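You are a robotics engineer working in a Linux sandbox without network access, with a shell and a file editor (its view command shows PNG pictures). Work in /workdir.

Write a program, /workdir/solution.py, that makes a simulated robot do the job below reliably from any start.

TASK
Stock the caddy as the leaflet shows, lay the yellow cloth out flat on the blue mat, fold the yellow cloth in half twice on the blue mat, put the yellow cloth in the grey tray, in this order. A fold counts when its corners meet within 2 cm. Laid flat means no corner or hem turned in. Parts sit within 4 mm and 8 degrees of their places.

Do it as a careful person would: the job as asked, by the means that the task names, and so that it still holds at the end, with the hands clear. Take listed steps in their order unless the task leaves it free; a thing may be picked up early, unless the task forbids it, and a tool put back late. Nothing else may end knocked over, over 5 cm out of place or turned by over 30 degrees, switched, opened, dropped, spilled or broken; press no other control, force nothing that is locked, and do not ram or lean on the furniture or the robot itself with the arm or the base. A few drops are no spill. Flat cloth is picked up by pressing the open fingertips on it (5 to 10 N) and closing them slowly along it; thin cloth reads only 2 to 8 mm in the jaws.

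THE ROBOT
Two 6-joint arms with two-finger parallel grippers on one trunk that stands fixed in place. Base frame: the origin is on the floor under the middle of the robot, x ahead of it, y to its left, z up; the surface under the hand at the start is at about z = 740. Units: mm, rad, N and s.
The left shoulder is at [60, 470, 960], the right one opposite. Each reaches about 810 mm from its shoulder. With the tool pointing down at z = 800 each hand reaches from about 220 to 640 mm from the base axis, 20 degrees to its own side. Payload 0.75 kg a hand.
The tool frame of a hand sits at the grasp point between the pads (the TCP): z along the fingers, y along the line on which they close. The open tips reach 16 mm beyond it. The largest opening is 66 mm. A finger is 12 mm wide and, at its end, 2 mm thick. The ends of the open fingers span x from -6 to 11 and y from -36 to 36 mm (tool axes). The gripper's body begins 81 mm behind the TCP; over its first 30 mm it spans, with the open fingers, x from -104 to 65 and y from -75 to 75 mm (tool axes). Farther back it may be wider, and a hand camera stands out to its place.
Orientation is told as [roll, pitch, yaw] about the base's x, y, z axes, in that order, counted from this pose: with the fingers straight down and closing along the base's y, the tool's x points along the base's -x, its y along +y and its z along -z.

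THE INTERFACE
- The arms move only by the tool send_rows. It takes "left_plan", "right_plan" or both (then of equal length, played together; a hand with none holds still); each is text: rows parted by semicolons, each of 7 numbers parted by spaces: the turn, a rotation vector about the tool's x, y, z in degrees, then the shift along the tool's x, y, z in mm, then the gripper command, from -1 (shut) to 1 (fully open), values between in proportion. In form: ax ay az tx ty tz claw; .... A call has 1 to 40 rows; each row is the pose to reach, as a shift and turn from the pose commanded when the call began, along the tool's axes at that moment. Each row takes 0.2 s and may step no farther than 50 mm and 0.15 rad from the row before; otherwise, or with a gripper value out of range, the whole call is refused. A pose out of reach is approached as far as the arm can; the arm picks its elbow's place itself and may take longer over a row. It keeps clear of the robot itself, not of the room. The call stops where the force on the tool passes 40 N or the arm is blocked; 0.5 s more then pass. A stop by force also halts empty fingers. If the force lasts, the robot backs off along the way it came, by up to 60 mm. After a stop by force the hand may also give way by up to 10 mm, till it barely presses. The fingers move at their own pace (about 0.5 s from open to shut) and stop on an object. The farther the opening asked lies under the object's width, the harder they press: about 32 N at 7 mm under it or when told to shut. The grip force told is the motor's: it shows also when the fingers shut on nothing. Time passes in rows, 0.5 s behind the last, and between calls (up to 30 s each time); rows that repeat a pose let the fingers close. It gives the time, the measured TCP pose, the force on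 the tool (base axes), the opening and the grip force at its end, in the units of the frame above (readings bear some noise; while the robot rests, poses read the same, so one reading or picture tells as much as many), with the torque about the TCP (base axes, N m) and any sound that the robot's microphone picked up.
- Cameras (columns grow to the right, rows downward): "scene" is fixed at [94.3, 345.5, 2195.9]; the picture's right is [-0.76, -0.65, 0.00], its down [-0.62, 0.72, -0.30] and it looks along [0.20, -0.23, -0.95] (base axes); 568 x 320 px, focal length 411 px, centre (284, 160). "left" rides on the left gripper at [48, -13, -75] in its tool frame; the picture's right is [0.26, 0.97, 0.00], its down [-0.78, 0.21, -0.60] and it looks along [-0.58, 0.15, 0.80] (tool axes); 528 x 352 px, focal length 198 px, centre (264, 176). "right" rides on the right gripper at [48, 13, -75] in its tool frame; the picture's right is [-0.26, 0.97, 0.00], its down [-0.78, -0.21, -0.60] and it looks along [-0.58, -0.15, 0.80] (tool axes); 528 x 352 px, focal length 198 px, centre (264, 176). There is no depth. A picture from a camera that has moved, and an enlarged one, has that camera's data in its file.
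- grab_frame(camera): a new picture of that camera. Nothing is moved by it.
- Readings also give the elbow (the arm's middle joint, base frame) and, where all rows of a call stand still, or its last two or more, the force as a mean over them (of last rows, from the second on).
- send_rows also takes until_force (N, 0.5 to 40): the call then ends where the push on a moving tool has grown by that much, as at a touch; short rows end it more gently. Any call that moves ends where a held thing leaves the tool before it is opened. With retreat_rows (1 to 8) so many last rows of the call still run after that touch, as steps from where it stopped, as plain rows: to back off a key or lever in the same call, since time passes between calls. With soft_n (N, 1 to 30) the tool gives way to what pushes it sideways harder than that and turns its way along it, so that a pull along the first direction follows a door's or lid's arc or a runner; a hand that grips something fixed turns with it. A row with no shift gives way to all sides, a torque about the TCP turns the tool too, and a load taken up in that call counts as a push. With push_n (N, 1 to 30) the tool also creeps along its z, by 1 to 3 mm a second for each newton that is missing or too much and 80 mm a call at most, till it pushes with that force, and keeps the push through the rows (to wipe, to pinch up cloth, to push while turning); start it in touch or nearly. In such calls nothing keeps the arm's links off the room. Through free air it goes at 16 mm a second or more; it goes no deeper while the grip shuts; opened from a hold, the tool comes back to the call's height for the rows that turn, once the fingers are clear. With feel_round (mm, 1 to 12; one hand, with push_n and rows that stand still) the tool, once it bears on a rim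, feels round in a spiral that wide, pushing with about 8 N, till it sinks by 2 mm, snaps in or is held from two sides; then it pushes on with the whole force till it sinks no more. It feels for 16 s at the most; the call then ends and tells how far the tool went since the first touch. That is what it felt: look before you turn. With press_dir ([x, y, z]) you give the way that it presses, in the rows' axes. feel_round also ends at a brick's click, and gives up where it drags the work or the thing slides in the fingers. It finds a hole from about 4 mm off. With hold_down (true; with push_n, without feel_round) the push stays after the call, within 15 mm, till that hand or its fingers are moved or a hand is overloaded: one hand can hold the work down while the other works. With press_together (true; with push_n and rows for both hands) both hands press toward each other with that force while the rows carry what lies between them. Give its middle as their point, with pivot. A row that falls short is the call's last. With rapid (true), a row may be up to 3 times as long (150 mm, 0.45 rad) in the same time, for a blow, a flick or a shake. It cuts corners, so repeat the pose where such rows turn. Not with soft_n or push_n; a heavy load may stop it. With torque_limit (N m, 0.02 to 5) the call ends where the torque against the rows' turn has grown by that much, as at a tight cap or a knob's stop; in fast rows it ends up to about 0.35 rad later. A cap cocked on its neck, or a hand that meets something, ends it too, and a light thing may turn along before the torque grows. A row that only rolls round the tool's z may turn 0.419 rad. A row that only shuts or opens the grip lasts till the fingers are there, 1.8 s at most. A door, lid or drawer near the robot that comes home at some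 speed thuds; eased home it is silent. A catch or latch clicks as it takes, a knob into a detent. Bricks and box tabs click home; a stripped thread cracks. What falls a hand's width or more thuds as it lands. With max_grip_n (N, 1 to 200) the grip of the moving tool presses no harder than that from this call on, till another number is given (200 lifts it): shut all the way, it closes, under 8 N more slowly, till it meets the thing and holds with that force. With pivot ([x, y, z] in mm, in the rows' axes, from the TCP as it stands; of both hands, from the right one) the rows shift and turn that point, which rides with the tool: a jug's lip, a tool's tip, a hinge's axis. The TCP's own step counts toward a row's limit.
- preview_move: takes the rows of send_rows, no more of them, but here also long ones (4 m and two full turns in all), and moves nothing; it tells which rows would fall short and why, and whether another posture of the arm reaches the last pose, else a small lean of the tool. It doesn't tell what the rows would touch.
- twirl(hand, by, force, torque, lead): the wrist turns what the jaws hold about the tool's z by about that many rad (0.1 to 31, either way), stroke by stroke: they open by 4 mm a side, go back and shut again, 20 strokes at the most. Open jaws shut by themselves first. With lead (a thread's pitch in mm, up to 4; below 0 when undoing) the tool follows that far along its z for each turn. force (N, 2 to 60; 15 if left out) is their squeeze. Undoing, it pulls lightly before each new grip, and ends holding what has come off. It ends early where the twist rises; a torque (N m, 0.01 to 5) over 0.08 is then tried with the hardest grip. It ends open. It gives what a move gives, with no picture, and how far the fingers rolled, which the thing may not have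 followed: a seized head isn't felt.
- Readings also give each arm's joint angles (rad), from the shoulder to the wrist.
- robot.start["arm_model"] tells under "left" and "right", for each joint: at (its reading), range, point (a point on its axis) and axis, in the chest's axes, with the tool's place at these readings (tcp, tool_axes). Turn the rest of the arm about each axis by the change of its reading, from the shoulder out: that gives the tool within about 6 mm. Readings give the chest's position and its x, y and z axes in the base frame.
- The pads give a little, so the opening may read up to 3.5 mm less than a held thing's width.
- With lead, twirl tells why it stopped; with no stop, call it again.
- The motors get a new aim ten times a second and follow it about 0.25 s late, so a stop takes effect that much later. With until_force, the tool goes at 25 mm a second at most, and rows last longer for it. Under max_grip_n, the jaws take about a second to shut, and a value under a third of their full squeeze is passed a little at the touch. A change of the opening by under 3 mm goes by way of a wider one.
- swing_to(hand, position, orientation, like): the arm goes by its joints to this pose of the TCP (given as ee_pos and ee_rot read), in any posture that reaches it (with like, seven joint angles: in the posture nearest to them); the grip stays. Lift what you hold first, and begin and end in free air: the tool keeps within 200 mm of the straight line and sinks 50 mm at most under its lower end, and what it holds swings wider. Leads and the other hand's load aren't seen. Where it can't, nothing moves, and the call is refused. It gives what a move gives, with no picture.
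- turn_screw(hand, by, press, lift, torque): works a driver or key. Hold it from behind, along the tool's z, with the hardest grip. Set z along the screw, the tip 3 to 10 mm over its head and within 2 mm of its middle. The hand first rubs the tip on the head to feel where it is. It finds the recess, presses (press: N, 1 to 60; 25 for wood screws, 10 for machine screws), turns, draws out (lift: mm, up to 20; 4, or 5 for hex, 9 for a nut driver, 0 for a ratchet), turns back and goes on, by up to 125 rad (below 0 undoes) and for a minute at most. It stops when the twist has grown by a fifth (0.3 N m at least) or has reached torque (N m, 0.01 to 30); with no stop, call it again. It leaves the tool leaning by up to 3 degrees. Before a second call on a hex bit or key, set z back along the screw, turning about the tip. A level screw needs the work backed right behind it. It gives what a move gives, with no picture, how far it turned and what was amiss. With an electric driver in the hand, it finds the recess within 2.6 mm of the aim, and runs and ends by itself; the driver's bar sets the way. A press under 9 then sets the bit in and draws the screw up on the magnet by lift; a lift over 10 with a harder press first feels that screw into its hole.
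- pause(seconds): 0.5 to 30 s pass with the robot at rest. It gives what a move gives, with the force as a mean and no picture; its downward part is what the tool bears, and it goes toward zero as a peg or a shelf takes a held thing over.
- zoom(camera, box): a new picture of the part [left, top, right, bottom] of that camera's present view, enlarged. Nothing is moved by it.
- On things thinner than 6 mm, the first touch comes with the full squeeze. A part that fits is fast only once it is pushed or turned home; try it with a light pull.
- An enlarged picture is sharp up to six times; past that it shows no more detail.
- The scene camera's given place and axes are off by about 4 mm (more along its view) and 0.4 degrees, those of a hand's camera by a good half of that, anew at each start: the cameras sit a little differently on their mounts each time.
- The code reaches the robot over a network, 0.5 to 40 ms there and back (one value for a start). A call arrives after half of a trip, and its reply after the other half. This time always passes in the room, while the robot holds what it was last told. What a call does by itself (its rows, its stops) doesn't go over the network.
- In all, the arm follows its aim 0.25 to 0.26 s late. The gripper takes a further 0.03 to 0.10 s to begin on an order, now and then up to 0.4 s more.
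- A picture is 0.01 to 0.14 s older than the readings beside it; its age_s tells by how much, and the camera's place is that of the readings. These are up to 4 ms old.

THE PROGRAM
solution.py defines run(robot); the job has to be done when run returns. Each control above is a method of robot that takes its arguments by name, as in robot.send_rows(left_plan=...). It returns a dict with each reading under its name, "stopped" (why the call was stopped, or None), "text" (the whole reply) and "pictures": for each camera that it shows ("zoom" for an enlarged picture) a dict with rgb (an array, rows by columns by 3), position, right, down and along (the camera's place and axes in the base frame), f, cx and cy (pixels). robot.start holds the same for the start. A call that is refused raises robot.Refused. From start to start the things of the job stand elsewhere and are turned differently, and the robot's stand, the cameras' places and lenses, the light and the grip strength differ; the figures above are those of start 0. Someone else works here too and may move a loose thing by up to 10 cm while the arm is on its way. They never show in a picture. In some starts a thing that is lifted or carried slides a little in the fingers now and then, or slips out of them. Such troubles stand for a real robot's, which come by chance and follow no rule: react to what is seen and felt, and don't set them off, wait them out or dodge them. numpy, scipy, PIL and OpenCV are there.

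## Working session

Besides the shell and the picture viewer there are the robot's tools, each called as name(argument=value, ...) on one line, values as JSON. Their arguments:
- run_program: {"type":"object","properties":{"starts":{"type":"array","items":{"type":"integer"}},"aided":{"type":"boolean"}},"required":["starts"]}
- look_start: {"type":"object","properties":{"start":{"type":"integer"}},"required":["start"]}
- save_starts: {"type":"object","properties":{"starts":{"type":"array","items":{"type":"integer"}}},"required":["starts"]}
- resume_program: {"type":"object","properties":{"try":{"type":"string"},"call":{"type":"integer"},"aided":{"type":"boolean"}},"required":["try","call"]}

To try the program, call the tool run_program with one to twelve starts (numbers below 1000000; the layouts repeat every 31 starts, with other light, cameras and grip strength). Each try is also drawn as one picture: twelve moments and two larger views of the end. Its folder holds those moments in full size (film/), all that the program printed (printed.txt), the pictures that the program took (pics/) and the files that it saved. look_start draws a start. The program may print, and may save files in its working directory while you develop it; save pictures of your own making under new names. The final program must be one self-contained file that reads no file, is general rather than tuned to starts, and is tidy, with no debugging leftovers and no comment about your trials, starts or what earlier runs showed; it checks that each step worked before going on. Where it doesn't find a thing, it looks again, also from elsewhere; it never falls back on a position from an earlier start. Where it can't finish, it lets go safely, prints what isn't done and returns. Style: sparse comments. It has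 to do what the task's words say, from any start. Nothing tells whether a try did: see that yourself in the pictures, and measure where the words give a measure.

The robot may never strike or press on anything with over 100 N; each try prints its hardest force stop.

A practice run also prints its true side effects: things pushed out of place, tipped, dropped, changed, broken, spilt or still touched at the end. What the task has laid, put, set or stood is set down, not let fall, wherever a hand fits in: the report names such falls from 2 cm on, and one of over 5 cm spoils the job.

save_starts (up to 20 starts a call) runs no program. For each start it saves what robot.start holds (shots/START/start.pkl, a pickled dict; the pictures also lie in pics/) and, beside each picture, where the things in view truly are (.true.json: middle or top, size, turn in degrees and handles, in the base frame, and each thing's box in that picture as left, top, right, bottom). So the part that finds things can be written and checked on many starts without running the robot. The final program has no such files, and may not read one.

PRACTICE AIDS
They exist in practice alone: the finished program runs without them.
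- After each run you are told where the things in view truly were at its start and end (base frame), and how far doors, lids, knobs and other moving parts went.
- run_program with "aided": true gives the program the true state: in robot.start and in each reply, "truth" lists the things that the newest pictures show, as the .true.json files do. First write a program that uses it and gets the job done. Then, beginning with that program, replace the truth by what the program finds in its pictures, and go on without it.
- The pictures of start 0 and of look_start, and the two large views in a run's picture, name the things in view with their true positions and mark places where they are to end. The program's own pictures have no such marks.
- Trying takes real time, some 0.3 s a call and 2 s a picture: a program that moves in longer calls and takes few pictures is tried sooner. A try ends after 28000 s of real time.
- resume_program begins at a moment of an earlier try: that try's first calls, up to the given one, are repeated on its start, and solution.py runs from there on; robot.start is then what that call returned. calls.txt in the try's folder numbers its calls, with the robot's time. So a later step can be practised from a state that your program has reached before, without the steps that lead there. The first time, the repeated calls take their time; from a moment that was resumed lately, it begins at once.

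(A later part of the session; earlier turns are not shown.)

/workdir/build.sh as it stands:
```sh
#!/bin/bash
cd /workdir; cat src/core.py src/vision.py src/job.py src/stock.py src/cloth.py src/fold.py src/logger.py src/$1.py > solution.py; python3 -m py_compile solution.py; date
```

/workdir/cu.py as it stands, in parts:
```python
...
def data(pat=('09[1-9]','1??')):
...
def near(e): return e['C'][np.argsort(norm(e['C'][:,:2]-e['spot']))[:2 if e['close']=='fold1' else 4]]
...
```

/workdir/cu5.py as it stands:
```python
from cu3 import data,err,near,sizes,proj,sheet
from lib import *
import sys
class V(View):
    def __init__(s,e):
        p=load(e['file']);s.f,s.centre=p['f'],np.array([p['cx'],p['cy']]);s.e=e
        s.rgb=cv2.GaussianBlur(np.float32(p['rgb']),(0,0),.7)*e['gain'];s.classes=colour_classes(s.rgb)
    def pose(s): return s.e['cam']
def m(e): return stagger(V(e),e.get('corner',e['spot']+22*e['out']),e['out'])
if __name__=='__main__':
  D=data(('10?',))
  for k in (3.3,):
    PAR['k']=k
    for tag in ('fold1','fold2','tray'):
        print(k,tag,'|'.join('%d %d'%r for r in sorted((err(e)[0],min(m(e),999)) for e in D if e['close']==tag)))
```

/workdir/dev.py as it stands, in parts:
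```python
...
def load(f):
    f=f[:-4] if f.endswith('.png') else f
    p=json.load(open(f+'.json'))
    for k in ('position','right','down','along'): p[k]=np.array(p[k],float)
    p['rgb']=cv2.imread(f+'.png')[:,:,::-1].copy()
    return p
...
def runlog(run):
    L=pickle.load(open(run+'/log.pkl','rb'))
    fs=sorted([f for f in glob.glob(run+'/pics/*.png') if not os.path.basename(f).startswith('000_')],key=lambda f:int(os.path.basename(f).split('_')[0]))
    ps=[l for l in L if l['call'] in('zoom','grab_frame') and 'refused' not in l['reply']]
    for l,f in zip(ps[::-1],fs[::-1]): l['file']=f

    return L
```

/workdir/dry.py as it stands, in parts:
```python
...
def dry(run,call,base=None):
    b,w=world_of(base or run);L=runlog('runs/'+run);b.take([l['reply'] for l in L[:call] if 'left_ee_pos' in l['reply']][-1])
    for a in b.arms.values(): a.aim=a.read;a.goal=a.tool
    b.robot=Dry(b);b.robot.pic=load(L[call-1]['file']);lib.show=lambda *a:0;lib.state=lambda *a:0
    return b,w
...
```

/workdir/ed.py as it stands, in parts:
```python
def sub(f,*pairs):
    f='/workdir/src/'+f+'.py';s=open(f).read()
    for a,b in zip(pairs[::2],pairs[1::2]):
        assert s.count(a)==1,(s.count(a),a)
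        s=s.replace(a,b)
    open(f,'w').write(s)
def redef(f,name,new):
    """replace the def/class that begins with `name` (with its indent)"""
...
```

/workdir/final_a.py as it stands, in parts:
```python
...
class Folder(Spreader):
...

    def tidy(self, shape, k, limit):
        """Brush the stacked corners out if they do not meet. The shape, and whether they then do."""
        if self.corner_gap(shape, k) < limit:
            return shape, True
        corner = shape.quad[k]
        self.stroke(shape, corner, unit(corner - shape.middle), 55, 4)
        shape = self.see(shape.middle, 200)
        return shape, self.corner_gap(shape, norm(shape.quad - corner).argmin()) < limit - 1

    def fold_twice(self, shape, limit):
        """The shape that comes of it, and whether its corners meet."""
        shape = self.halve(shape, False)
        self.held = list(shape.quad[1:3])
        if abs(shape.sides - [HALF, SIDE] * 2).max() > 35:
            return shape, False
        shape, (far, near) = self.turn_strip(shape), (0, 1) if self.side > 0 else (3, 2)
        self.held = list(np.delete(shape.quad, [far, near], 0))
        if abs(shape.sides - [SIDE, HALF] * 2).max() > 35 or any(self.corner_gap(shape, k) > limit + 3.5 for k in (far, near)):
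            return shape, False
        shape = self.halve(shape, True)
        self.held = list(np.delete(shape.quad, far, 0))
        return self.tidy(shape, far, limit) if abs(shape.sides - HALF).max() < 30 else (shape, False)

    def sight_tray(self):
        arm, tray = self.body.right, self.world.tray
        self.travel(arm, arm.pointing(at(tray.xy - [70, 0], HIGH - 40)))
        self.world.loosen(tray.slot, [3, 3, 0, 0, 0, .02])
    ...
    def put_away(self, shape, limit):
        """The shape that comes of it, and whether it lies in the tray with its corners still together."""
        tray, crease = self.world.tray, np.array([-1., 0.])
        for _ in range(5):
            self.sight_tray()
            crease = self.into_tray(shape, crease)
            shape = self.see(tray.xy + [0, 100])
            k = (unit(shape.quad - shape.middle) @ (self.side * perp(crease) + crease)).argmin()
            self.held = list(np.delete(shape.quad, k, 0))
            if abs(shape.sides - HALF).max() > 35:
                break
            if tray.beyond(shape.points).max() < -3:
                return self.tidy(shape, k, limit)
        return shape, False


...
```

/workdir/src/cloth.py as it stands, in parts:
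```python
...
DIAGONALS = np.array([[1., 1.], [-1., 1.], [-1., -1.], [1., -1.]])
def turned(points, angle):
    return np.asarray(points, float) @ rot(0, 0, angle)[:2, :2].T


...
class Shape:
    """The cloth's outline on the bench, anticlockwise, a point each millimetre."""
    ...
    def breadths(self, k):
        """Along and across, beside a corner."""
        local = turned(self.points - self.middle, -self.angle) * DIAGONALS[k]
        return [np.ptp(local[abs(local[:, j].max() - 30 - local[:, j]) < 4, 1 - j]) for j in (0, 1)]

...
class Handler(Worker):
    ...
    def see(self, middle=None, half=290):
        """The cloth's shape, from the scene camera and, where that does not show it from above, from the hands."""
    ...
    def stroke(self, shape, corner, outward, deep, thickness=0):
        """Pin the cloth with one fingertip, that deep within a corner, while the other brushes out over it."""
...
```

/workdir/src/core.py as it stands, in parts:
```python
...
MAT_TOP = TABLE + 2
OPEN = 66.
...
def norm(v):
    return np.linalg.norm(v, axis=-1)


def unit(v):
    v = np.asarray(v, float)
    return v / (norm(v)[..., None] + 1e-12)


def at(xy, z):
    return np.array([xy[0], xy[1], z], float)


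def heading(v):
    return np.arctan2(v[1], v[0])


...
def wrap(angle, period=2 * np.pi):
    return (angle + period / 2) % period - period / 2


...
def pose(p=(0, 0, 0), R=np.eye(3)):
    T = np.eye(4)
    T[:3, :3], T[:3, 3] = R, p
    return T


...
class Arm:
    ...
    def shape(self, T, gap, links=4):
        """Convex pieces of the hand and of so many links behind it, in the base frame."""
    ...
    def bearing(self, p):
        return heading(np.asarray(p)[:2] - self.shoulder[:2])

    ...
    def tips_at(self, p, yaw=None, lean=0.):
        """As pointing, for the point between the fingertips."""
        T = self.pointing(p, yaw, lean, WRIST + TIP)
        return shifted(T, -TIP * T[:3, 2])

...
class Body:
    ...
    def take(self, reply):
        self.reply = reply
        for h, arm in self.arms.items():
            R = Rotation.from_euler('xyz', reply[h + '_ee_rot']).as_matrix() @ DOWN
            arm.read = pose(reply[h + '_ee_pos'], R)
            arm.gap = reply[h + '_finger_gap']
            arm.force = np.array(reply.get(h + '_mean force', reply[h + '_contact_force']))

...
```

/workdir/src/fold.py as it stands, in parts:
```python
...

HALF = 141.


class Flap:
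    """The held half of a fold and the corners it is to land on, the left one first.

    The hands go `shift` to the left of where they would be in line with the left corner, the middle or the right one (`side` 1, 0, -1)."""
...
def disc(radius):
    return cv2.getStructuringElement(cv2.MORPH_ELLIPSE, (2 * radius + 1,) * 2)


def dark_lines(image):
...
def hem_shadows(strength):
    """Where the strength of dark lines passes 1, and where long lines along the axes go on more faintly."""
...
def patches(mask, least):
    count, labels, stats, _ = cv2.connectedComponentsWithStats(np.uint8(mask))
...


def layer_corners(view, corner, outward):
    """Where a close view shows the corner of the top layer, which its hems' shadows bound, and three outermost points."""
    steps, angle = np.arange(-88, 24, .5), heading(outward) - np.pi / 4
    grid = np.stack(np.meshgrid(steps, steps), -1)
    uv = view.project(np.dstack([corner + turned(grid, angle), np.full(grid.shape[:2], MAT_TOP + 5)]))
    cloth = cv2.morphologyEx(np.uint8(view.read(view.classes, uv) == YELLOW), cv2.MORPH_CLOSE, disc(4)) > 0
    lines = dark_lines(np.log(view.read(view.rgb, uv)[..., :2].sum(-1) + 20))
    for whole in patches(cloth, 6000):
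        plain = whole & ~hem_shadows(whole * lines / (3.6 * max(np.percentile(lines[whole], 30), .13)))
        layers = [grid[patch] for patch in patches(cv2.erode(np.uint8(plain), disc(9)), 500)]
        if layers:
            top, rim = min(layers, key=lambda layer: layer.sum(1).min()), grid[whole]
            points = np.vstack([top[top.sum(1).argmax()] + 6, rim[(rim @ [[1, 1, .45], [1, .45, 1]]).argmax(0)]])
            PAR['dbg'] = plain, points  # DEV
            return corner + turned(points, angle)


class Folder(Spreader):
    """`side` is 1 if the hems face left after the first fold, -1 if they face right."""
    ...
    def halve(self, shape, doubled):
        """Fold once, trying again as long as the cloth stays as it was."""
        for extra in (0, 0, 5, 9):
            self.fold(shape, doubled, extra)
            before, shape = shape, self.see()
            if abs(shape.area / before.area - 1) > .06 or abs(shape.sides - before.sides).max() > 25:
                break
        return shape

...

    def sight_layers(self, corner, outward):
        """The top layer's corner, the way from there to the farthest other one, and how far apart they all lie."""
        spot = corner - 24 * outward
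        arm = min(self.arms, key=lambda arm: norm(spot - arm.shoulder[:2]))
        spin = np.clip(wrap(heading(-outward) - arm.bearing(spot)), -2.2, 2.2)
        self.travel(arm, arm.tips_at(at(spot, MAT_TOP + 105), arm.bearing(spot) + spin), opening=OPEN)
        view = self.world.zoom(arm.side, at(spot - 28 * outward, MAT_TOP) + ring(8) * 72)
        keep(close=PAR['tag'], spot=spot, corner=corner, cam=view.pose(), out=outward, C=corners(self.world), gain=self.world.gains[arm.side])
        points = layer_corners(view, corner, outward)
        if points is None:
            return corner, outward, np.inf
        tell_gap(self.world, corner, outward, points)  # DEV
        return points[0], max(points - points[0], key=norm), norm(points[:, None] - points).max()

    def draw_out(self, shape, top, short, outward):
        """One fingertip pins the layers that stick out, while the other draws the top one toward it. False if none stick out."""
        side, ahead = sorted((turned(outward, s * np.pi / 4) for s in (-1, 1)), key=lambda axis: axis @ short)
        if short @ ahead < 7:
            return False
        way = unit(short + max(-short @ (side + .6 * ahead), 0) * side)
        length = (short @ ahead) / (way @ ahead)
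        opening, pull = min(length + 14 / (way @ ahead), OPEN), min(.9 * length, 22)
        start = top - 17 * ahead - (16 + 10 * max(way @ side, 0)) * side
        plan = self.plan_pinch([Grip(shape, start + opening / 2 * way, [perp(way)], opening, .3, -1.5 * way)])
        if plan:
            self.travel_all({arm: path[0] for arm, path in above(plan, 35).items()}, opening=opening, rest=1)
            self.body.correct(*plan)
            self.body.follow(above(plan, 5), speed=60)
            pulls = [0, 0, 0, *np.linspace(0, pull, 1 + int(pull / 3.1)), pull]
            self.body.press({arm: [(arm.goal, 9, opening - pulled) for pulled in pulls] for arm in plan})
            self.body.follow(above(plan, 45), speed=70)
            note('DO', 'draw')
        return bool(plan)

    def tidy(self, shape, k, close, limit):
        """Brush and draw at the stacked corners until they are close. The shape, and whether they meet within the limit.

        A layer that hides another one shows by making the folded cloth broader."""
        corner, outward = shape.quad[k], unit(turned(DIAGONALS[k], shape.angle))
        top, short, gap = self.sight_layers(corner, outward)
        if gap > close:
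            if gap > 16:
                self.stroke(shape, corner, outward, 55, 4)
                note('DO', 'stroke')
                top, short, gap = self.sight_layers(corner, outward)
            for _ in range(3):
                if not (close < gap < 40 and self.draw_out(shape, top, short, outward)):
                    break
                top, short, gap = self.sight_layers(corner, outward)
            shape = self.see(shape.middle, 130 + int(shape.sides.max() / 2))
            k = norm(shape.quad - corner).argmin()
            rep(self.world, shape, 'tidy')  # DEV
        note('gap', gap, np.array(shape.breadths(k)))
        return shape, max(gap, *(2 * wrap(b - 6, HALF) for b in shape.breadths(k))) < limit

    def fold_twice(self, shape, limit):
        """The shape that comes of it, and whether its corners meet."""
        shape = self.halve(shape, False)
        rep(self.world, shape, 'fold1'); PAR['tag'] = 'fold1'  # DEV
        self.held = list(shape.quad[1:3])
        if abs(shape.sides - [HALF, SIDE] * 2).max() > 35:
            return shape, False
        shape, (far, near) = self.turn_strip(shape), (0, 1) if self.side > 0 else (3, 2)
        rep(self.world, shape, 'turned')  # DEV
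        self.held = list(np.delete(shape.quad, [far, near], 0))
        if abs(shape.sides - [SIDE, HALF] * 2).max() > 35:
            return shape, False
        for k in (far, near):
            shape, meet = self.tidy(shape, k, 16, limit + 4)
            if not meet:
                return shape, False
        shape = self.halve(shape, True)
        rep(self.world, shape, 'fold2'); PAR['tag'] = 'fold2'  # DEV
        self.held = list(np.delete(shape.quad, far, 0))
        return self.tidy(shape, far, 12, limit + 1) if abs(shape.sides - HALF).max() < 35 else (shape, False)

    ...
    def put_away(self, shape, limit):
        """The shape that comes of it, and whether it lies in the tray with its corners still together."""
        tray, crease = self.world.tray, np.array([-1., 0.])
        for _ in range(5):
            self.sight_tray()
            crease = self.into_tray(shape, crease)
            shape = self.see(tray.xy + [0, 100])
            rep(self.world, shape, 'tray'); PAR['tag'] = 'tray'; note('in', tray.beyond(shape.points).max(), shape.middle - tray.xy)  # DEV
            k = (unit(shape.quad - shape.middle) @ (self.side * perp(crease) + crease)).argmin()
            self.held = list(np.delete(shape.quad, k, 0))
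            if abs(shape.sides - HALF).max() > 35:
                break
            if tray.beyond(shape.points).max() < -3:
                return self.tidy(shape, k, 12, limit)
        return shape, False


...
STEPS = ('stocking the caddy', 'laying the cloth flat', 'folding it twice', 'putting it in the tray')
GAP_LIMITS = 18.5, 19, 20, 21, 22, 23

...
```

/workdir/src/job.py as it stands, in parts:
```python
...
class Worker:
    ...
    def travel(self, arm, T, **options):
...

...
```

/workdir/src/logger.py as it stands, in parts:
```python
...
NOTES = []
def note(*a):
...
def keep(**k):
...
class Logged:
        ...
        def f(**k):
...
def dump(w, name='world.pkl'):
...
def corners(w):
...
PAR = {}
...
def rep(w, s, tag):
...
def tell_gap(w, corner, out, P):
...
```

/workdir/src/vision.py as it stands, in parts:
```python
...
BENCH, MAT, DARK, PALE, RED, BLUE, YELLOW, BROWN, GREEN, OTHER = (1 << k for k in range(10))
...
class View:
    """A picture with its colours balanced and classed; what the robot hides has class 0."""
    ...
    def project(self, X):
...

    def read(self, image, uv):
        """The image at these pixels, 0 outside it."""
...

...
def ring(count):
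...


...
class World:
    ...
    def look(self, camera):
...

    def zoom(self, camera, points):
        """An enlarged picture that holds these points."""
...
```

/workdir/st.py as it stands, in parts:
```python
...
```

```bash
cd /workdir && cat > df.py <<'E'
from cu5 import *
from multiprocessing import Pool
import pickle
def one(e):
    view=V(e);corner=e.get('corner',e['spot']+22*e['out']);P=layer_corners(view,corner,e['out'])
    if P is None: return None
    steps, angle = np.arange(-88, 24, .5), heading(e['out']) - np.pi / 4
    grid = np.stack(np.meshgrid(steps, steps), -1)
    uv = view.project(np.dstack([corner + turned(grid, angle), np.full(grid.shape[:2], MAT_TOP + 5)]))
    cloth = cv2.morphologyEx(np.uint8(view.read(view.classes, uv) == YELLOW), cv2.MORPH_CLOSE, disc(4)) > 0
    return e['name'],e['close'],err(e)[0],PAR['dbg'][1],patches(cloth,6000)[0],len(near(e))
R=[r for r in Pool(8).map(one,data(('10?','11[0-47]'))) if r];pickle.dump(R,open('df.pkl','wb'));print(len(R))
E
python3 df.py; cat > df2.py <<'E'
from lib import *
import pickle
R=pickle.load(open('df.pkl','rb'));steps=np.arange(-88,24,.5);grid=np.stack(np.meshgrid(steps,steps),-1)
def notches(whole,tip,rad):
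    c=max(cv2.findContours(np.uint8(whole&((tip-grid).max(-1)<rad)),cv2.RETR_EXTERNAL,cv2.CHAIN_APPROX_NONE)[0],key=len)
    try: d=cv2.convexityDefects(c,cv2.convexHull(c,returnPoints=False))
    except cv2.error: return []
    return [(steps[c[i,0]],x/512) for _,_,i,x in d.reshape(-1,4)]
for rad in (30,36,45):
  F=[(t,norm(P[:,None]-P).max(),[(norm(P-p).max(),x) for p,x in notches(w,P[1],rad)],tag,n) for n,tag,t,P,w,_ in R]
  for depth in (99,4,3,2.5,2,1.5):
    s=''
    for tags in (('fold1',),('fold2','tray')):
      A=np.array([(t,max([g]+[d for d,x in N if x>depth])) for t,g,N,tag,n in F if tag in tags])
      for lim in (16,18.5,22): s+='  lim%g good %d/%d bad %d/%d'%(lim,((A[:,0]<19)&(A[:,1]<lim)).sum(),(A[:,0]<19).sum(),((A[:,0]>=19)&(A[:,1]<lim)).sum(),(A[:,0]>=19).sum())
      s+=' ||'
    print(rad,depth,s.replace(' good','').replace(' bad',''))
E
python3 df2.py
```

```text
508
30 99   lim16 174/225 11/50  lim18.5 194/225 15/50  lim22 210/225 17/50 ||  lim16 71/109 14/124  lim18.5 90/109 23/124  lim22 101/109 41/124 ||
30 4   lim16 169/225 8/50  lim18.5 193/225 12/50  lim22 209/225 16/50 ||  lim16 70/109 13/124  lim18.5 89/109 23/124  lim22 101/109 41/124 ||
30 3   lim16 168/225 8/50  lim18.5 192/225 12/50  lim22 209/225 16/50 ||  lim16 67/109 13/124  lim18.5 87/109 23/124  lim22 100/109 41/124 ||
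30 2.5   lim16 164/225 8/50  lim18.5 187/225 12/50  lim22 207/225 16/50 ||  lim16 65/109 12/124  lim18.5 85/109 22/124  lim22 100/109 40/124 ||
30 2   lim16 159/225 6/50  lim18.5 185/225 11/50  lim22 204/225 14/50 ||  lim16 64/109 11/124  lim18.5 85/109 20/124  lim22 100/109 39/124 ||
30 1.5   lim16 144/225 5/50  lim18.5 173/225 9/50  lim22 197/225 12/50 ||  lim16 61/109 9/124  lim18.5 83/109 17/124  lim22 99/109 35/124 ||
36 99   lim16 174/225 11/50  lim18.5 194/225 15/50  lim22 210/225 17/50 ||  lim16 71/109 14/124  lim18.5 90/109 23/124  lim22 101/109 41/124 ||
36 4   lim16 168/225 7/50  lim18.5 192/225 11/50  lim22 208/225 14/50 ||  lim16 69/109 13/124  lim18.5 88/109 22/124  lim22 100/109 40/124 ||
36 3   lim16 160/225 6/50  lim18.5 184/225 9/50  lim22 202/225 12/50 ||  lim16 64/109 13/124  lim18.5 84/109 21/124  lim22 99/109 38/124 ||
36 2.5   lim16 154/225 5/50  lim18.5 176/225 8/50  lim22 195/225 11/50 ||  lim16 64/109 12/124  lim18.5 83/109 21/124  lim22 98/109 38/124 ||
36 2   lim16 145/225 5/50  lim18.5 170/225 8/50  lim22 190/225 11/50 ||  lim16 61/109 10/124  lim18.5 82/109 18/124  lim22 97/109 36/124 ||
36 1.5   lim16 122/225 5/50  lim18.5 147/225 8/50  lim22 171/225 10/50 ||  lim16 53/109 9/124  lim18.5 72/109 16/124  lim22 86/109 32/124 ||
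45 99   lim16 174/225 11/50  lim18.5 194/225 15/50  lim22 210/225 17/50 ||  lim16 71/109 14/124  lim18.5 90/109 23/124  lim22 101/109 41/124 ||
45 4   lim16 153/225 6/50  lim18.5 176/225 9/50  lim22 192/225 12/50 ||  lim16 68/109 11/124  lim18.5 87/109 19/124  lim22 99/109 36/124 ||
45 3   lim16 143/225 5/50  lim18.5 165/225 8/50  lim22 182/225 11/50 ||  lim16 61/109 11/124  lim18.5 79/109 18/124  lim22 94/109 35/124 ||
45 2.5   lim16 128/225 5/50  lim18.5 147/225 8/50  lim22 163/225 10/50 ||  lim16 58/109 10/124  lim18.5 73/109 17/124  lim22 87/109 34/124 ||
45 2   lim16 114/225 5/50  lim18.5 134/225 8/50  lim22 154/225 10/50 ||  lim16 54/109 8/124  lim18.5 70/109 14/124  lim22 84/109 30/124 ||
45 1.5   lim16 89/225 4/50  lim18.5 113/225 7/50  lim22 133/225 8/50 ||  lim16 47/109 6/124  lim18.5 62/109 10/124  lim22 75/109 25/124 ||
```

```bash
cd /workdir && cat > df3.py <<'E'
exec(open('df2.py').read().split('for rad in')[0])
from cu5 import data
import re
D={e['name']:e for e in data(('11[0-47]',))}
def br(n):
    e=D[n]
    if 'points' in e:
        S=Shape.__new__(Shape);S.points=e['points'];mid,_,a=cv2.minAreaRect(np.float32(S.points));S.middle,S.angle=np.array(mid),wrap(np.radians(a),np.pi/2)
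        return S.breadths((turned(DIAGONALS,S.angle)@e['out']).argmax())
    k=int(n[8:])
    for l in open('runs/%s_start%s/notes.txt'%(n[:3],n[4:7])):
        m=re.match(r'\[(\d+)\] gap \S+ \[ *(\S+) +(\S+?) *\]',l)
        if m and k<=int(m[1])<=k+3: return [float(m[2]),float(m[3])]
F=[(tag,t,max([norm(P[:,None]-P).max()]+[norm(P-p).max() for p,x in notches(w,P[1],40) if x>4]),br(n),n) for n,tag,t,P,w,_ in R if n in D]
F=[f for f in F if f[3] and f[2]<22]
print('fold1 long:true', ' '.join('%d:%d'%(f[3][1],f[1]) for f in sorted(F,key=lambda f:f[3][1]) if f[0]=='fold1' and (f[3][1]>286 or f[1]>18)))
for tag in ('fold2','tray'): print(tag,' '.join('%d,%d:%d%s'%(f[2],max(f[3]),f[1],'!'*int(f[1]>20)) for f in sorted(F,key=lambda f:f[2]) if f[0]==tag))
E
python3 df3.py
```

```text
fold1 long:true 283:18 283:26 283:20 283:18 284:23 286:8 286:7 286:25 286:11 286:3 286:16 286:9 286:15 286:9 286:8 286:7 286:4 286:18 286:18 286:6 286:11 286:14 286:5 287:3 287:4 287:2 287:13 287:7 287:16 287:11 287:10 287:10 287:12 287:26 287:2 287:17 287:9 287:11 287:7 287:9 288:14 288:8 288:11 288:14 288:14 288:13 288:12 288:4 288:10 288:7 288:19 288:16 289:3 289:20 289:11 289:8 289:27 289:11 289:16 290:14 290:16 290:14 290:7 290:13 290:7 290:6 290:20 291:6 291:18 291:11 291:19 295:16
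fold2 2,150:14 2,151:15 3,148:10 3,150:15 4,157:19 4,145:20! 5,149:15 6,156:20! 8,150:14 8,149:13 8,142:14 8,146:21! 9,147:9 9,145:18 10,142:10 10,145:14 10,148:16 10,144:17 10,144:11 10,147:16 10,145:9 11,146:13 11,141:9 11,142:18 11,143:11 11,140:10 12,147:15 13,141:14 14,154:15 14,145:14 14,146:13 14,145:14 15,145:11 15,152:13 15,142:12 16,142:17 16,141:17 16,149:15 17,145:16 17,148:14 17,145:10 18,151:13 19,146:18 19,147:18 19,148:33! 20,147:19 20,150:17
tray 5,154:13 5,150:19 6,148:15 6,153:15 7,154:15 7,151:12 11,142:4 11,143:12 11,147:9 11,141:13 12,153:10 12,153:18 12,149:15 14,152:19 14,145:10 14,145:13 14,148:9 15,147:15 15,140:27! 15,149:14 15,152:12 16,150:18 16,148:14 16,155:22! 18,151:16 19,155:15 19,148:17 19,152:24! 20,147:16 20,145:15 20,150:21! 20,151:19 21,148:16
```

```bash
cd /workdir && cp src/fold.py src/fold_117.py && python3 - <<'E'
exec(open('df2.py').read().split('for rad in')[0])
for k in (.35,.45,.55,.7):
    F=[]
    for n,tag,t,P,w,_ in R:
        rim=grid[w];P=np.vstack([P[0],rim[(rim@[[1,1,k],[1,k,1]]).argmax(0)],*[p for p,x in notches(w,P[1],40) if x>4]]);F.append((t,norm(P[:,None]-P).max(),tag!='fold1'))
    F=np.array(F);s=''
    for g in (0,1):
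      A=F[F[:,2]==g]
      for lim in (16,18.5,22): s+='  lim%g %d/%d %d/%d'%(lim,((A[:,0]<19)&(A[:,1]<lim)).sum(),(A[:,0]<19).sum(),((A[:,0]>=20)&(A[:,1]<lim)).sum(),(A[:,0]>=20).sum())
    print(k,s)
E
grep -n "lifts\|50" src/cloth.py | grep -i "lift" | head; grep -n "def flatten" -A48 src/cloth.py; cat ed.py
```

```text
0.35   lim16 162/225 5/45  lim18.5 184/225 8/45  lim22 201/225 11/45  lim16 61/109 8/112  lim18.5 83/109 13/112  lim22 96/109 26/112
0.45   lim16 162/225 5/45  lim18.5 186/225 8/45  lim22 202/225 11/45  lim16 68/109 9/112  lim18.5 87/109 15/112  lim22 99/109 27/112
0.55   lim16 169/225 5/45  lim18.5 188/225 8/45  lim22 203/225 12/45  lim16 75/109 10/112  lim18.5 92/109 16/112  lim22 103/109 30/112
0.7   lim16 172/225 6/45  lim18.5 191/225 12/45  lim22 203/225 15/45  lim16 77/109 10/112  lim18.5 94/109 17/112  lim22 104/109 30/112
9:MOST_LIFTS = 50
478:        self.held, self.lifts = [], 0
613:        while self.lifts < MOST_LIFTS:
627:            self.lifts += 1
610:    def flatten(self, shape, limit):
611-        """Lift and lay the cloth till it lies flat. Each pinch leaves a crease, so the limit on flaws eases as they add up."""
612-        best, misses, lays, stacked = 0, 0, 0, bool(self.held)
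613-        while self.lifts < MOST_LIFTS:
614-            tell_flaw(self, shape)  # DEV
615-            if shape.rucks() < limit + 10:
616-                shape = self.bring(shape, self.centre, self.angle)
617-                before = shape  # DEV
618-                shape = self.smooth_corners(shape)
619-                if shape is not before: note('DO', 'stroke'); tell_flaw(self, shape)  # DEV
620-                if shape.flaw() < limit and self.world.mat.beyond(shape.quad).max() < 4:
621-                    return shape
622-            if not .65 * best < shape.area < min(1.1 * best, .75 * SIDE ** 2):
623-                best, weights = shape.area, dict(hem=1., chord=1., tip=1.)
624-            overturn, stacked = lays % 2 == 1, stacked and shape.area < .72 * SIDE ** 2
625-            weights['held'] = 1 if overturn else .35 if lays else .25 if stacked else .7
626-            kind, plan, how = self.next_move(shape, weights, misses, stacked)
627-            self.lifts += 1
628-            if not self.pinch(plan, 60 if misses else 22):
629-                misses += 1
630-            else:
631-                wide = kind == 'hem' and not how[0]
632-                note('DO', kind + ('F' * int(overturn) if wide else 'n' * (kind == 'hem')) + '*' * int(stacked and not wide))
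633-                limit = min(limit + (1.5 if shape.rucks() < 25 else .7 * wide), 22)
634-                weights[kind] *= .3
635-                if kind == 'tip':
636-                    best = 0
637-                    self.trail(plan)
638-                else:
639-                    self.spread(plan, *how, wide and overturn)
640-                misses, lays, stacked = 0, lays + 1 if wide else 0, kind == 'hem' and not wide
641-                self.put_down(plan)
642-            shape = self.see()
643-        raise Failed('the cloth could not be laid flat')
def sub(f,*pairs):
    f='/workdir/src/'+f+'.py';s=open(f).read()
    for a,b in zip(pairs[::2],pairs[1::2]):
        assert s.count(a)==1,(s.count(a),a)
        s=s.replace(a,b)
    open(f,'w').write(s)
def redef(f,name,new):
    """replace the def/class that begins with `name` (with its indent)"""
    f='/workdir/src/'+f+'.py';L=open(f).read().split('\n')
    k=[i for i,l in enumerate(L) if l.startswith(name)];assert len(k)==1,(name,k)
    i=k[0];ind=len(name)-len(name.lstrip());j=i+1
    while j<len(L) and (not L[j].strip() or len(L[j])-len(L[j].lstrip())>ind): j+=1
    while not L[j-1].strip(): j-=1
    L[i:j]=new.strip('\n').split('\n') if new else []
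    open(f,'w').write('\n'.join(L))
```

```bash
cd /workdir && python3 - <<'E'
from ed import *
redef('fold','def layer_corners','''
def notches(mask):
    """The pixels at which the outline steps in, as where a lower layer's hem passes under the top one."""
    outline = max(cv2.findContours(np.uint8(mask), cv2.RETR_EXTERNAL, cv2.CHAIN_APPROX_NONE)[0], key=len)[:, 0]
    hull = cv2.convexHull(outline)
    depths = np.array([cv2.pointPolygonTest(hull, point, True) for point in outline.tolist()])
    bays = np.split(np.arange(len(depths)), np.flatnonzero(depths < .5))
    return [outline[bay[depths[bay].argmax()]] for bay in bays if depths[bay].max(initial=0) > 8]


def layer_corners(view, corner, outward):
    """Where a close view shows the top layer's corner, which its hems' shadows bound, three outermost points and any notches."""
    steps, angle = np.arange(-88, 28, .5), heading(outward) - np.pi / 4
    grid = np.stack(np.meshgrid(steps, steps), -1)
    uv = view.project(np.dstack([corner + turned(grid, angle), np.full(grid.shape[:2], MAT_TOP + 5)]))
    cloth = cv2.morphologyEx(np.uint8(view.read(view.classes, uv) == YELLOW), cv2.MORPH_CLOSE, disc(4)) > 0
    lines = dark_lines(np.log(view.read(view.rgb, uv)[..., :2].sum(-1) + 20))
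    for whole in patches(cloth, 6000):
        plain = whole & ~hem_shadows(whole * lines / (3.6 * max(np.percentile(lines[whole], 30), .13)))
        layers = [grid[patch] for patch in patches(cv2.erode(np.uint8(plain), disc(9)), 500)]
        if layers:
            top, rim = min(layers, key=lambda layer: layer.sum(1).min()), grid[whole]
            outer = rim[(rim @ [[1, 1, .55], [1, .55, 1]]).argmax(0)]
            inner = [steps[pixel] for pixel in notches(whole & ((outer[0] - grid).max(-1) < 40))]
            points = np.vstack([top[top.sum(1).argmax()] + 6, outer, *inner])
            PAR['dbg'] = plain, points  # DEV
            return corner + turned(points, angle)
''')
redef('fold','    def sight_layers','''
    def sight_layers(self, corner, outward):
        """The stacked corners, as a hand's camera shows them from close by."""
        spot = corner - 24 * outward
        arm = min(self.arms, key=lambda arm: norm(spot - arm.shoulder[:2]))
        spin = np.clip(wrap(heading(-outward) - arm.bearing(spot)), -2.2, 2.2)
        self.travel(arm, arm.tips_at(at(spot, MAT_TOP + 105), arm.bearing(spot) + spin), opening=OPEN)
        for _ in range(2):
            view = self.world.zoom(arm.side, at(corner - 52 * outward, MAT_TOP) + ring(8) * 72)
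            keep(close=PAR['tag'], spot=spot, corner=corner, cam=view.pose(), out=outward, C=corners(self.world), gain=self.world.gains[arm.side])
            points = layer_corners(view, corner, outward)
            if points is None:
                break
            if (points[1] - corner) @ outward < 16:
                tell_gap(self.world, corner, outward, points)  # DEV
                return Layers(points[1], points[0], max(points[:4] - points[0], key=norm), norm(points[:, None] - points).max())
            corner = points[1] + 6 * outward
        return Layers(corner, corner, outward, np.inf)
''')
redef('fold','    def tidy','''
    def tidy(self, shape, k, limit):
        """Brush and draw at the stacked corners until they are close. The shape, and whether they meet within the limit.

        A layer that hides another one shows by making the folded cloth broader."""
        outward = unit(turned(DIAGONALS[k], shape.angle))
        first = layers = self.sight_layers(shape.quad[k], outward)
        brush = True
        for _ in range(5):
            if layers.gap < CLOSE:
                break
            if brush:
                self.stroke(shape, layers.corner, outward, 55, 4)
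                note('DO', 'stroke')
            elif not self.draw_out(shape, layers, outward):
                break
            before, layers = layers, self.sight_layers(layers.corner, outward)
            brush = not brush and layers.gap > before.gap - 2
        if layers is not first:
            shape = self.see(shape.middle, 130 + int(shape.sides.max() / 2))
            k = norm(shape.quad - layers.corner).argmin()
            rep(self.world, shape, 'tidy')  # DEV
        hidden = max(0, *(2 * wrap(breadth - 6, HALF) for breadth in shape.breadths(k)))
        note('gap', layers.gap, np.array(shape.breadths(k)))
        return shape, np.hypot(layers.gap, hidden) < limit
''')
sub('fold','HALF = 141.\n','''HALF = 141.
CLOSE = 15.5

# The outermost corner of a stack, the top layer's, the way from that to the farthest other one, and how far apart they all lie.
Layers = collections.namedtuple('Layers', 'corner top short gap')
''',
'def draw_out(self, shape, top, short, outward):','def draw_out(self, shape, layers, outward):',
'''        side, ahead = sorted(''','''        _, top, short, gap = layers
        side, ahead = sorted(''',
'if short @ ahead < 7:','if short @ ahead < 7 or gap > 40:',
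'toward it. False if none stick out.','toward it. False where that is no help.',
'self.tidy(shape, k, 16, limit + 4)','self.tidy(shape, k, limit + 3)',
'self.tidy(shape, far, 12, limit + 1)','self.tidy(shape, far, limit + 1)',
'self.tidy(shape, k, 12, limit)','self.tidy(shape, k, limit)',
"if abs(shape.area / before.area - 1) > .06 or abs(shape.sides - before.sides).max() > 25:",
"change = max(abs(shape.area / before.area - 1) / .06, abs(shape.sides - before.sides).max() / 25)\n            if change > (2 if doubled else 1):",
'GAP_LIMITS = 18.5, 19, 20, 21, 22, 23','GAP_LIMITS = 18.5, 18.5, 19, 19.5, 20, 21, 23, 26')
sub('cloth','MOST_LIFTS = 50','MOST_LIFTS = 70')
E
sed -n 1,14p src/core.py; grep -n "def stroke" -A22 src/cloth.py; cat t6.py; grep -h "===== turned\|===== tidy\|PUT BACK" -B0 runs/117_start267/notes.txt runs/117_start281/notes.txt | grep -B1 "PUT BACK" | cut -c1-200
```

```text
"""Stock the cleaning caddy, then spread, fold and tray the yellow cloth."""
import contextlib
import functools
import itertools
import re

import cv2
import numpy as np
from scipy.spatial import cKDTree
from scipy.spatial.transform import Rotation

HANDS = ('left', 'right')
UP = np.array([0., 0., 1.])
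TABLE = 740.
329:    def stroke(self, shape, corner, outward, deep, thickness=0):
330-        """Pin the cloth with one fingertip, that deep within a corner, while the other brushes out over it."""
331-        reach = min(deep + 8, OPEN)
332-        plan = self.plan_pinch([Grip(shape, corner + (reach / 2 - deep) * outward, [perp(outward)], reach, .3, .06 * reach * outward)])
333-        for arm, (_, T) in (plan or {}).items():
334-            slide = T[:3, 1] * np.sign(T[:2, 1] @ outward) * (reach / 2 - 2)
335-            self.travel_all({arm: shifted(T, 35 * UP - slide)}, opening=4)
336-            self.body.correct(arm)
337-            self.body.move(arm, shifted(T, (2 + thickness) * UP - slide), speed=60)
338-            self.body.press({arm: [(shifted(arm.goal, 1.2 * t * slide), 7, 4 + t * (reach - 4))
339-                                   for t in np.clip(np.arange(-3, 10) / 8, 0, 1)]})
340-            note('stroked', tips(arm.tool) - tips(arm.goal), arm.force, arm.gap)
341-            self.body.move(arm, arm.within_reach(shifted(T, 40 * UP)), speed=90)
342-
343-    def trace(self, arms, way, rows):
344-        """Lead the fingertips through rows of (ahead along `way`, apart, height, tilt, downward force, opening)."""
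345-        spots = {arm: tips(arm.goal)[:2] for arm in arms}
346-        middle = np.mean(list(spots.values()), 0)
347-        paths = {arm: [at(p + row[0] * way + row[1] * unit(p - middle), MAT_TOP + row[2]) for row in rows]
348-                 for arm, p in spots.items()}
349-        ways = self.steer(paths, {arm: [tilted(arm.goal, way, row[3]) for row in rows] for arm in arms}, 12)
350-        if not self.body.press({arm: [(T, *row[4:]) for T, row in zip(ways[arm], rows)] for arm in arms}):
351-            self.release(arms)
from dry import *
L=runlog('runs/114_start254');b,w=dry('114_start254',349);f=Folder(b,w);s=Shape([w.look('scene')],w.tray.xy+[0,100],290)
PAR.update(tag='tray');e=L[350]['extra'];b.take(L[349]['reply']);lib.corners=lambda w:e['C']
V=View(w,'right',load(L[350]['file']));P=layer_corners(V,e['corner'],e['out']);lib.layer_corners=lambda *a:P;f.see=lambda *a:s
print(f.tidy(s,0,12,19)[1],[n[:70] for n in NOTES])
pp=f.plan_pinch
f.plan_pinch=lambda g:print(g[0].xy-g[0].opening/2*-perp(g[0].ways[0]),g[0].xy+g[0].opening/2*-perp(g[0].ways[0]))
for d in ((20,0),(15,15),(15,-10),(10,-20),(-5,25)): print(d,end=' ');f.draw_out(s,np.zeros(2),np.array(d,float),unit([1,1]))
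--
[575] PUT BACK
--
--
[353] PUT BACK
```

```bash
cd /workdir && sed -i 's/^import contextlib/import collections\nimport contextlib/' src/core.py && ./build.sh main && cat > t6.py <<'E'
from dry import *
L=runlog('runs/114_start254');b,w=dry('114_start254',349);f=Folder(b,w);s=Shape([w.look('scene')],w.tray.xy+[0,100],290)
PAR.update(tag='tray');e=L[350]['extra'];b.take(L[349]['reply']);lib.corners=lambda w:e['C']
V=View(w,'right',load(L[350]['file']));P=layer_corners(V,e['corner'],e['out']);lib.layer_corners=lambda *a:P;f.see=lambda *a:s
print(f.tidy(s,0,19)[1],[n[:50] for n in NOTES])
lib.layer_corners=lambda *a:None
print(f.tidy(s,0,19)[1])
E
python3 t6.py 2>&1 | tail -4; python3 - <<'E'
from cu9 import *
from multiprocessing import Pool
D=data(('10?','11[0-47]'));G=np.array(Pool(8).map(gap,D));T=np.array([err(e)[0] for e in D]);f1=np.array([e['close']=='fold1' for e in D])
for m in (f1,~f1): print([(((T<19)&(G<l)&m).sum(),((T>=20)&(G<l)&m).sum()) for l in (16,18.5,22)])
for k in (262,281,287):
    L=runlog('runs/117_start%d'%k);N=open('runs/117_start%d/notes.txt'%k).read().split('\n')
    for i,l in enumerate(L):
        s=l['reply'].get('stopped')
        if s and 'until' not in str(l['args'].keys()):
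            print(k,i+1,s[:90],[n[:110] for n in N if n.startswith(('[%d]'%i,'[%d]'%(i+1),'[%d]'%(i-1)))][-3:])
E
python3 st.py 117 | tail -15 | cut -c1-200
```

```text
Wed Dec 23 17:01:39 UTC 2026
False ['[0] site 17.50 [430.88 -15.68] 0.00', '[0] seen 19(1,19)t24/24', '[0] stroked [-5.04 -2.15 -5.45] [0 0 0] 63.00', '[0] DO stroke', '[0] seen 19(1,19)t24/24', '[0] DO draw', '[0] seen 19(1,19)t24/24', '[0] stroked [-5.04 -2.15 -5.45] [0 0 0] 63.00', '[0] DO stroke', '[0] seen 19(1,19)t24/24', '[0] DO draw', '[0] seen 19(1,19)t24/24', '[0] stroked [-5.04 -2.15 -5.45] [0 0 0] 63.00', '[0] DO stroke', '[0] seen 19(1,19)t24/24', '[0] ===== tidy 3d [ 5.  9. 23. 21.] xy [ 5.  9. 23', '[0] gap 19.56 [152.97 149.14]']
False
262 210 == solder MOVED cleaning caddy [2. 4. 0.] [386. 473. 791.] [ 331. -635. 1029.]
262 419 DO chord row 3 (left hand): the force on the tool passed its 8 [471.  66. 757.] 11.0 17.1
262 501 ===== flat row 2 (left hand): the force on the tool passed its 10 [303. 116. 758.] 36.5 29.3
281 657 DO chord row 1 (left hand): the force on the tool passed its 8 [462.  99. 757.] 24.4 23.2
287 250 DO tip row 2 (left hand): the force on the tool passed its 10 [330.  94. 758.] 56.8 51.3
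287 273 DO chord row 4 (left hand): the force on the tool passed its 9 [495. 178. 758.] 15.4 56.0multiprocessing.pool.RemoteTraceback: 
"""
Traceback (most recent call last):
  File "/workdir/cu9.py", line 14, in gap
    P=layer_corners(V(e),e['corner'],e['out']);return 99 if P is None else norm(P[:,None]-P).max()
                         ~^^^^^^^^^^
KeyError: 'corner'
"""

The above exception was the direct cause of the following exception:

Traceback (most recent call last):
  File "<stdin>", line 3, in <module>
KeyError: 'corner'
```

```bash
cd /workdir && sed -i "s/    P=layer_corners(V(e),e\['corner'\],e\['out'\]);return 99/    P=layer_corners(V(e),e.get('corner',e['spot']+22*e['out']),e['out']);return 99/" cu9.py && python3 - <<'E'
from cu9 import *
from multiprocessing import Pool
D=data(('10?','11[0-47]'));G=np.array(Pool(8).map(gap,D));T=np.array([err(e)[0] for e in D]);f1=np.array([e['close']=='fold1' for e in D])
for m in (f1,~f1): print([(int(((T<19)&(G<l)&m).sum()),int(((T>=20)&(G<l)&m).sum())) for l in (16,18.5,22)])
E
awk '{k=substr($1,2)+0; if(k>=180&&k<=226) print}' runs/117_start262/notes.txt | cut -c1-170 | tail -42; python3 - <<'E'
from lib import *
L=runlog('runs/117_start262')
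for i in range(195,260):
    r=L[i]['reply'];T={t['name']:t for t in r.get('truth',[])}
    if 'cleaning caddy' in T and (i<226 or len(T)>7): print(i+1,L[i]['call'],T['cleaning caddy'].get('centre'),T.get('solder tube',{}).get('centre'))
    elif 200<i<216 and 'left_ee_pos' in r: print(i+1,L[i]['call'],np.round(r['left_ee_pos']),np.round(r['left_contact_force']),r['left_finger_gap'],(r.get('stopped') or '')[:50])
E
```

```text
[(168, 5), (187, 8), (203, 12)]
[(75, 10), (92, 16), (103, 30)]
[180] down [-0.22  0.02 -0.68] [ 1.4 -1.1  2. ]
[182] closed 19.80
[184] fit solder tube left 49 / 49 rms 0.58 y 1.21 d [-1.36 -0.73  1.36  0.39  0.43 -0.  ]
[184] hold [-1.36 -0.73  1.36] [ 0.4   0.43 -0.  ] 19.80
[184] best solder tube 5.01
[186] fit solder tube left 46 / 46 rms 0.71 y 0.58 d [-0.39  0.03  0.7  -0.27 -0.13 -0.  ]
[186] hold [-0.39  0.04  0.7 ] [-0.27 -0.13 -0.  ] 19.80
[187] fit caddy left 73 / 80 rms 0.20 y 1.03 d [-0.17 -1.06 -0.29  0.01 -0.08  0.13]
[188] lower 46.00 [-1.19  0.78 46.51] [0.02 0.19] [ 0.8 -0.3  1.5] [-0.23  1.    1.   -0.9  -1.    0.99]
[189] fit solder tube left 46 / 46 rms 0.67 y 0.46 d [-0.28  0.06  0.66 -0.01 -0.2   0.  ]
[189] hold [-0.28  0.06  0.66] [-0.01 -0.2   0.  ] 19.80
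[191] lower 39.00 [-0.97 -0.62 38.13] [ 0.19 -0.15] [-1.6 -0.1  1.1] [-0.93  1.    0.56  0.24 -1.    0.27]
[192] lower 35.00 [ 0.47  0.16 34.35] [ 0.01 -0.13] [-0.6  0.3  1.3] [ 0.43  1.    1.   -1.   -1.    1.  ]
[193] lower 31.50 [ 1.77  1.01 31.45] [-0.36 -0.18] [ 1.3 -0.4  2.5] [ 0.87  1.    1.   -1.   -1.    1.  ]
[194] lower 21.00 [ 3.61  1.19 27.99] [-0.74 -0.1 ] [-6.6  0.6 22.2] [ 0.62  1.    1.   -1.   -1.    1.  ]
[195] lower 21.00 [ 5.47  0.94 27.42] [-0.97  0.08] [-1.1  0.5 10.5] [ 0.32  0.06  0.03 -0.78 -0.42  0.49]
[196] lower 21.00 [ 6.38  0.56 27.32] [-1.12  0.  ] [ 1.4  0.7 12.2] [ 1.   -0.34  1.    0.12  0.2   1.  ]
[197] lower 53.00 [ 1.99 -0.32 51.84] [0.24 0.17] [-1.   0.  -4.7] [ 0.35 -1.   -1.    1.    1.   -1.  ]
[197] best solder tube 4.44
[199] fit solder tube left 43 / 43 rms 0.51 y 1.74 d [ 0.88 -0.17  1.88 -0.55 -1.04 -0.  ]
[199] hold [ 0.88 -0.17  1.88] [-0.55 -1.05  0.  ] 19.80
[200] fit caddy left 77 / 79 rms 0.17 y 0.38 d [ 0.05 -0.08 -0.17  0.02  0.02 -0.02]
[201] lower 46.00 [ 2.21 -0.75 46.14] [-0.01 -0.  ] [1.  0.4 2.2] [-1.  1.  1.  1. -1. -1.]
[202] fit solder tube left 43 / 43 rms 0.57 y 0.49 d [-0.28  0.07  0.7  -0.06 -0.28  0.  ]
[202] hold [-0.27  0.06  0.71] [-0.06 -0.28 -0.  ] 19.80
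[204] lower 39.00 [-1.08 -0.25 38.86] [ 0.07 -0.07] [1.2 0.  1.4] [-0.16  1.    1.    0.74 -1.    0.25]
[205] lower 35.00 [-0.61 -0.42 35.77] [-0.03 -0.07] [0.7 0.  2.6] [ 0.44  1.    0.98 -0.18 -1.    1.  ]
[206] lower 31.50 [-0.56  0.42 31.37] [ 0.09 -0.09] [ 0.3 -0.5  1.9] [ 1.    1.    0.99 -1.   -1.    1.  ]
[207] lower 21.00 [-0.25  0.67 21.26] [-0.05  0.2 ] [ 0.1 -1.9  2.9] [ 1.  1.  1. -1. -1.  1.]
[208] lower -2 [-0.67  1.    2.5 ] [-0.25  0.06] [-6.   0.4 20.7] [-0.56  1.    1.   -0.19 -1.    0.2 ]
[209] lower -4 [2.98 0.75 2.41] [-0.75  0.08] [-10.   -1.1  19. ] [ 0.14  0.17 -0.27  0.23 -0.3   0.29]
[213] fit caddy left 51 / 61 rms 0.40 y 2.22 d [ 4.64 -3.31  0.14 -0.14 -0.14 -0.76]
[214] fit solder tube left 51 / 60 rms 1.13 y 0.81 d [ 0.08 -0.05 -1.67  0.17  0.78 -0.  ]
[214] sits [ 0.15 -0.1  -1.68]
[217] fit blue mat right 119 / 119 rms 0.08 y 1.23 d [-0.26 -0.03 -0.    0.   -0.   -0.03]
[219] fit blue mat right 131 / 131 rms 0.08 y 0.61 d [-0.17 -0.04 -0.    0.   -0.   -0.02]
[221] fit blue mat right 136 / 136 rms 0.10 y 0.77 d [-0.26 -0.06 -0.    0.    0.   -0.03]
[223] fit blue mat right 114 / 114 rms 0.09 y 1.26 d [-0.52 -0.07  0.   -0.    0.   -0.06]
196 send_rows [336.0, 417.0, 757.0] [387.0, 476.0, 814.0]
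197 send_rows [336.0, 417.0, 757.0] [384.0, 476.0, 838.0]
198 send_rows [336.0, 417.0, 757.0] [382.0, 476.0, 874.0]
199 zoom [336.0, 417.0, 757.0] [382.0, 476.0, 874.0]
200 grab_frame [336.0, 417.0, 757.0] [382.0, 476.0, 874.0]
201 send_rows [336.0, 417.0, 757.0] [384.0, 475.0, 830.0]
202 zoom [336.0, 417.0, 757.0] [384.0, 475.0, 830.0]
203 grab_frame [336.0, 417.0, 757.0] [384.0, 475.0, 830.0]
204 send_rows [336.0, 417.0, 757.0] [381.0, 475.0, 822.0]
205 send_rows [336.0, 417.0, 757.0] [382.0, 475.0, 819.0]
206 send_rows [336.0, 417.0, 757.0] [382.0, 476.0, 815.0]
207 send_rows [336.0, 417.0, 757.0] [382.0, 476.0, 804.0]
208 send_rows [336.0, 417.0, 757.0] [382.0, 476.0, 786.0]
209 send_rows [338.0, 417.0, 757.0] [385.0, 476.0, 786.0]
210 send_rows [340.0, 421.0, 757.0] [388.0, 479.0, 785.0]
211 send_rows [340.0, 421.0, 757.0] [388.0, 479.0, 785.0]
212 send_rows [340.0, 421.0, 757.0] [388.0, 479.0, 785.0]
213 grab_frame [340.0, 421.0, 757.0] [388.0, 479.0, 785.0]
214 zoom [340.0, 421.0, 757.0] [388.0, 479.0, 785.0]
215 send_rows [340.0, 421.0, 757.0] [388.0, 479.0, 785.0]
216 send_rows [340.0, 421.0, 757.0] [388.0, 479.0, 785.0]
217 grab_frame [340.0, 421.0, 757.0] [388.0, 479.0, 785.0]
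218 send_rows [340.0, 421.0, 757.0] [388.0, 479.0, 785.0]
219 grab_frame [340.0, 421.0, 757.0] [388.0, 479.0, 785.0]
220 send_rows [340.0, 421.0, 757.0] [388.0, 479.0, 785.0]
221 grab_frame [340.0, 421.0, 757.0] [388.0, 479.0, 785.0]
222 send_rows [340.0, 421.0, 757.0] [388.0, 479.0, 785.0]
223 grab_frame [340.0, 421.0, 757.0] [388.0, 479.0, 785.0]
224 send_rows [340.0, 421.0, 757.0] [388.0, 479.0, 785.0]
225 grab_frame [340.0, 421.0, 757.0] [388.0, 479.0, 785.0]
226 send_rows [340.0, 421.0, 757.0] [388.0, 479.0, 785.0]
227 grab_frame [340.0, 421.0, 757.0] [388.0, 479.0, 785.0]
228 zoom [340.0, 421.0, 757.0] [388.0, 479.0, 785.0]
229 send_rows [340.0, 421.0, 757.0] [388.0, 479.0, 785.0]
230 zoom [340.0, 421.0, 757.0] [388.0, 479.0, 785.0]
231 send_rows [340.0, 421.0, 757.0] [388.0, 479.0, 785.0]
232 grab_frame [340.0, 421.0, 757.0] [388.0, 479.0, 785.0]
233 send_rows [340.0, 421.0, 757.0] [388.0, 479.0, 785.0]
234 send_rows [340.0, 421.0, 757.0] [388.0, 479.0, 785.0]
235 send_rows [340.0, 421.0, 757.0] [388.0, 479.0, 785.0]
236 send_rows [340.0, 421.0, 757.0] [388.0, 479.0, 785.0]
237 send_rows [340.0, 421.0, 757.0] [388.0, 479.0, 785.0]
238 send_rows [340.0, 421.0, 757.0] [388.0, 479.0, 785.0]
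239 send_rows [340.0, 421.0, 757.0] [388.0, 479.0, 785.0]
240 send_rows [340.0, 421.0, 757.0] [388.0, 479.0, 785.0]
241 send_rows [340.0, 421.0, 757.0] [388.0, 479.0, 785.0]
242 send_rows [340.0, 421.0, 757.0] [388.0, 479.0, 785.0]
243 send_rows [340.0, 421.0, 757.0] [388.0, 479.0, 785.0]
244 send_rows [340.0, 421.0, 757.0] [388.0, 479.0, 785.0]
245 zoom [340.0, 421.0, 757.0] [388.0, 479.0, 785.0]
246 send_rows [340.0, 421.0, 757.0] [388.0, 479.0, 785.0]
247 grab_frame [340.0, 421.0, 757.0] [388.0, 479.0, 785.0]
248 grab_frame [340.0, 421.0, 757.0] [388.0, 479.0, 785.0]
249 send_rows [340.0, 421.0, 757.0] [388.0, 479.0, 785.0]
250 send_rows [340.0, 421.0, 757.0] [388.0, 479.0, 785.0]
251 send_rows [340.0, 421.0, 757.0] [388.0, 479.0, 785.0]
252 send_rows [340.0, 421.0, 757.0] [388.0, 479.0, 785.0]
253 send_rows [340.0, 421.0, 757.0] [388.0, 479.0, 785.0]
254 send_rows [340.0, 421.0, 757.0] [388.0, 479.0, 785.0]
255 send_rows [340.0, 421.0, 757.0] [388.0, 479.0, 785.0]
256 send_rows [340.0, 421.0, 757.0] [388.0, 479.0, 785.0]
257 send_rows [340.0, 421.0, 757.0] [388.0, 479.0, 785.0]
258 send_rows [340.0, 421.0, 757.0] [388.0, 479.0, 785.0]
259 send_rows [340.0, 421.0, 757.0] [388.0, 479.0, 785.0]
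260 send_rows [340.0, 421.0, 757.0] [388.0, 479.0, 785.0]
```

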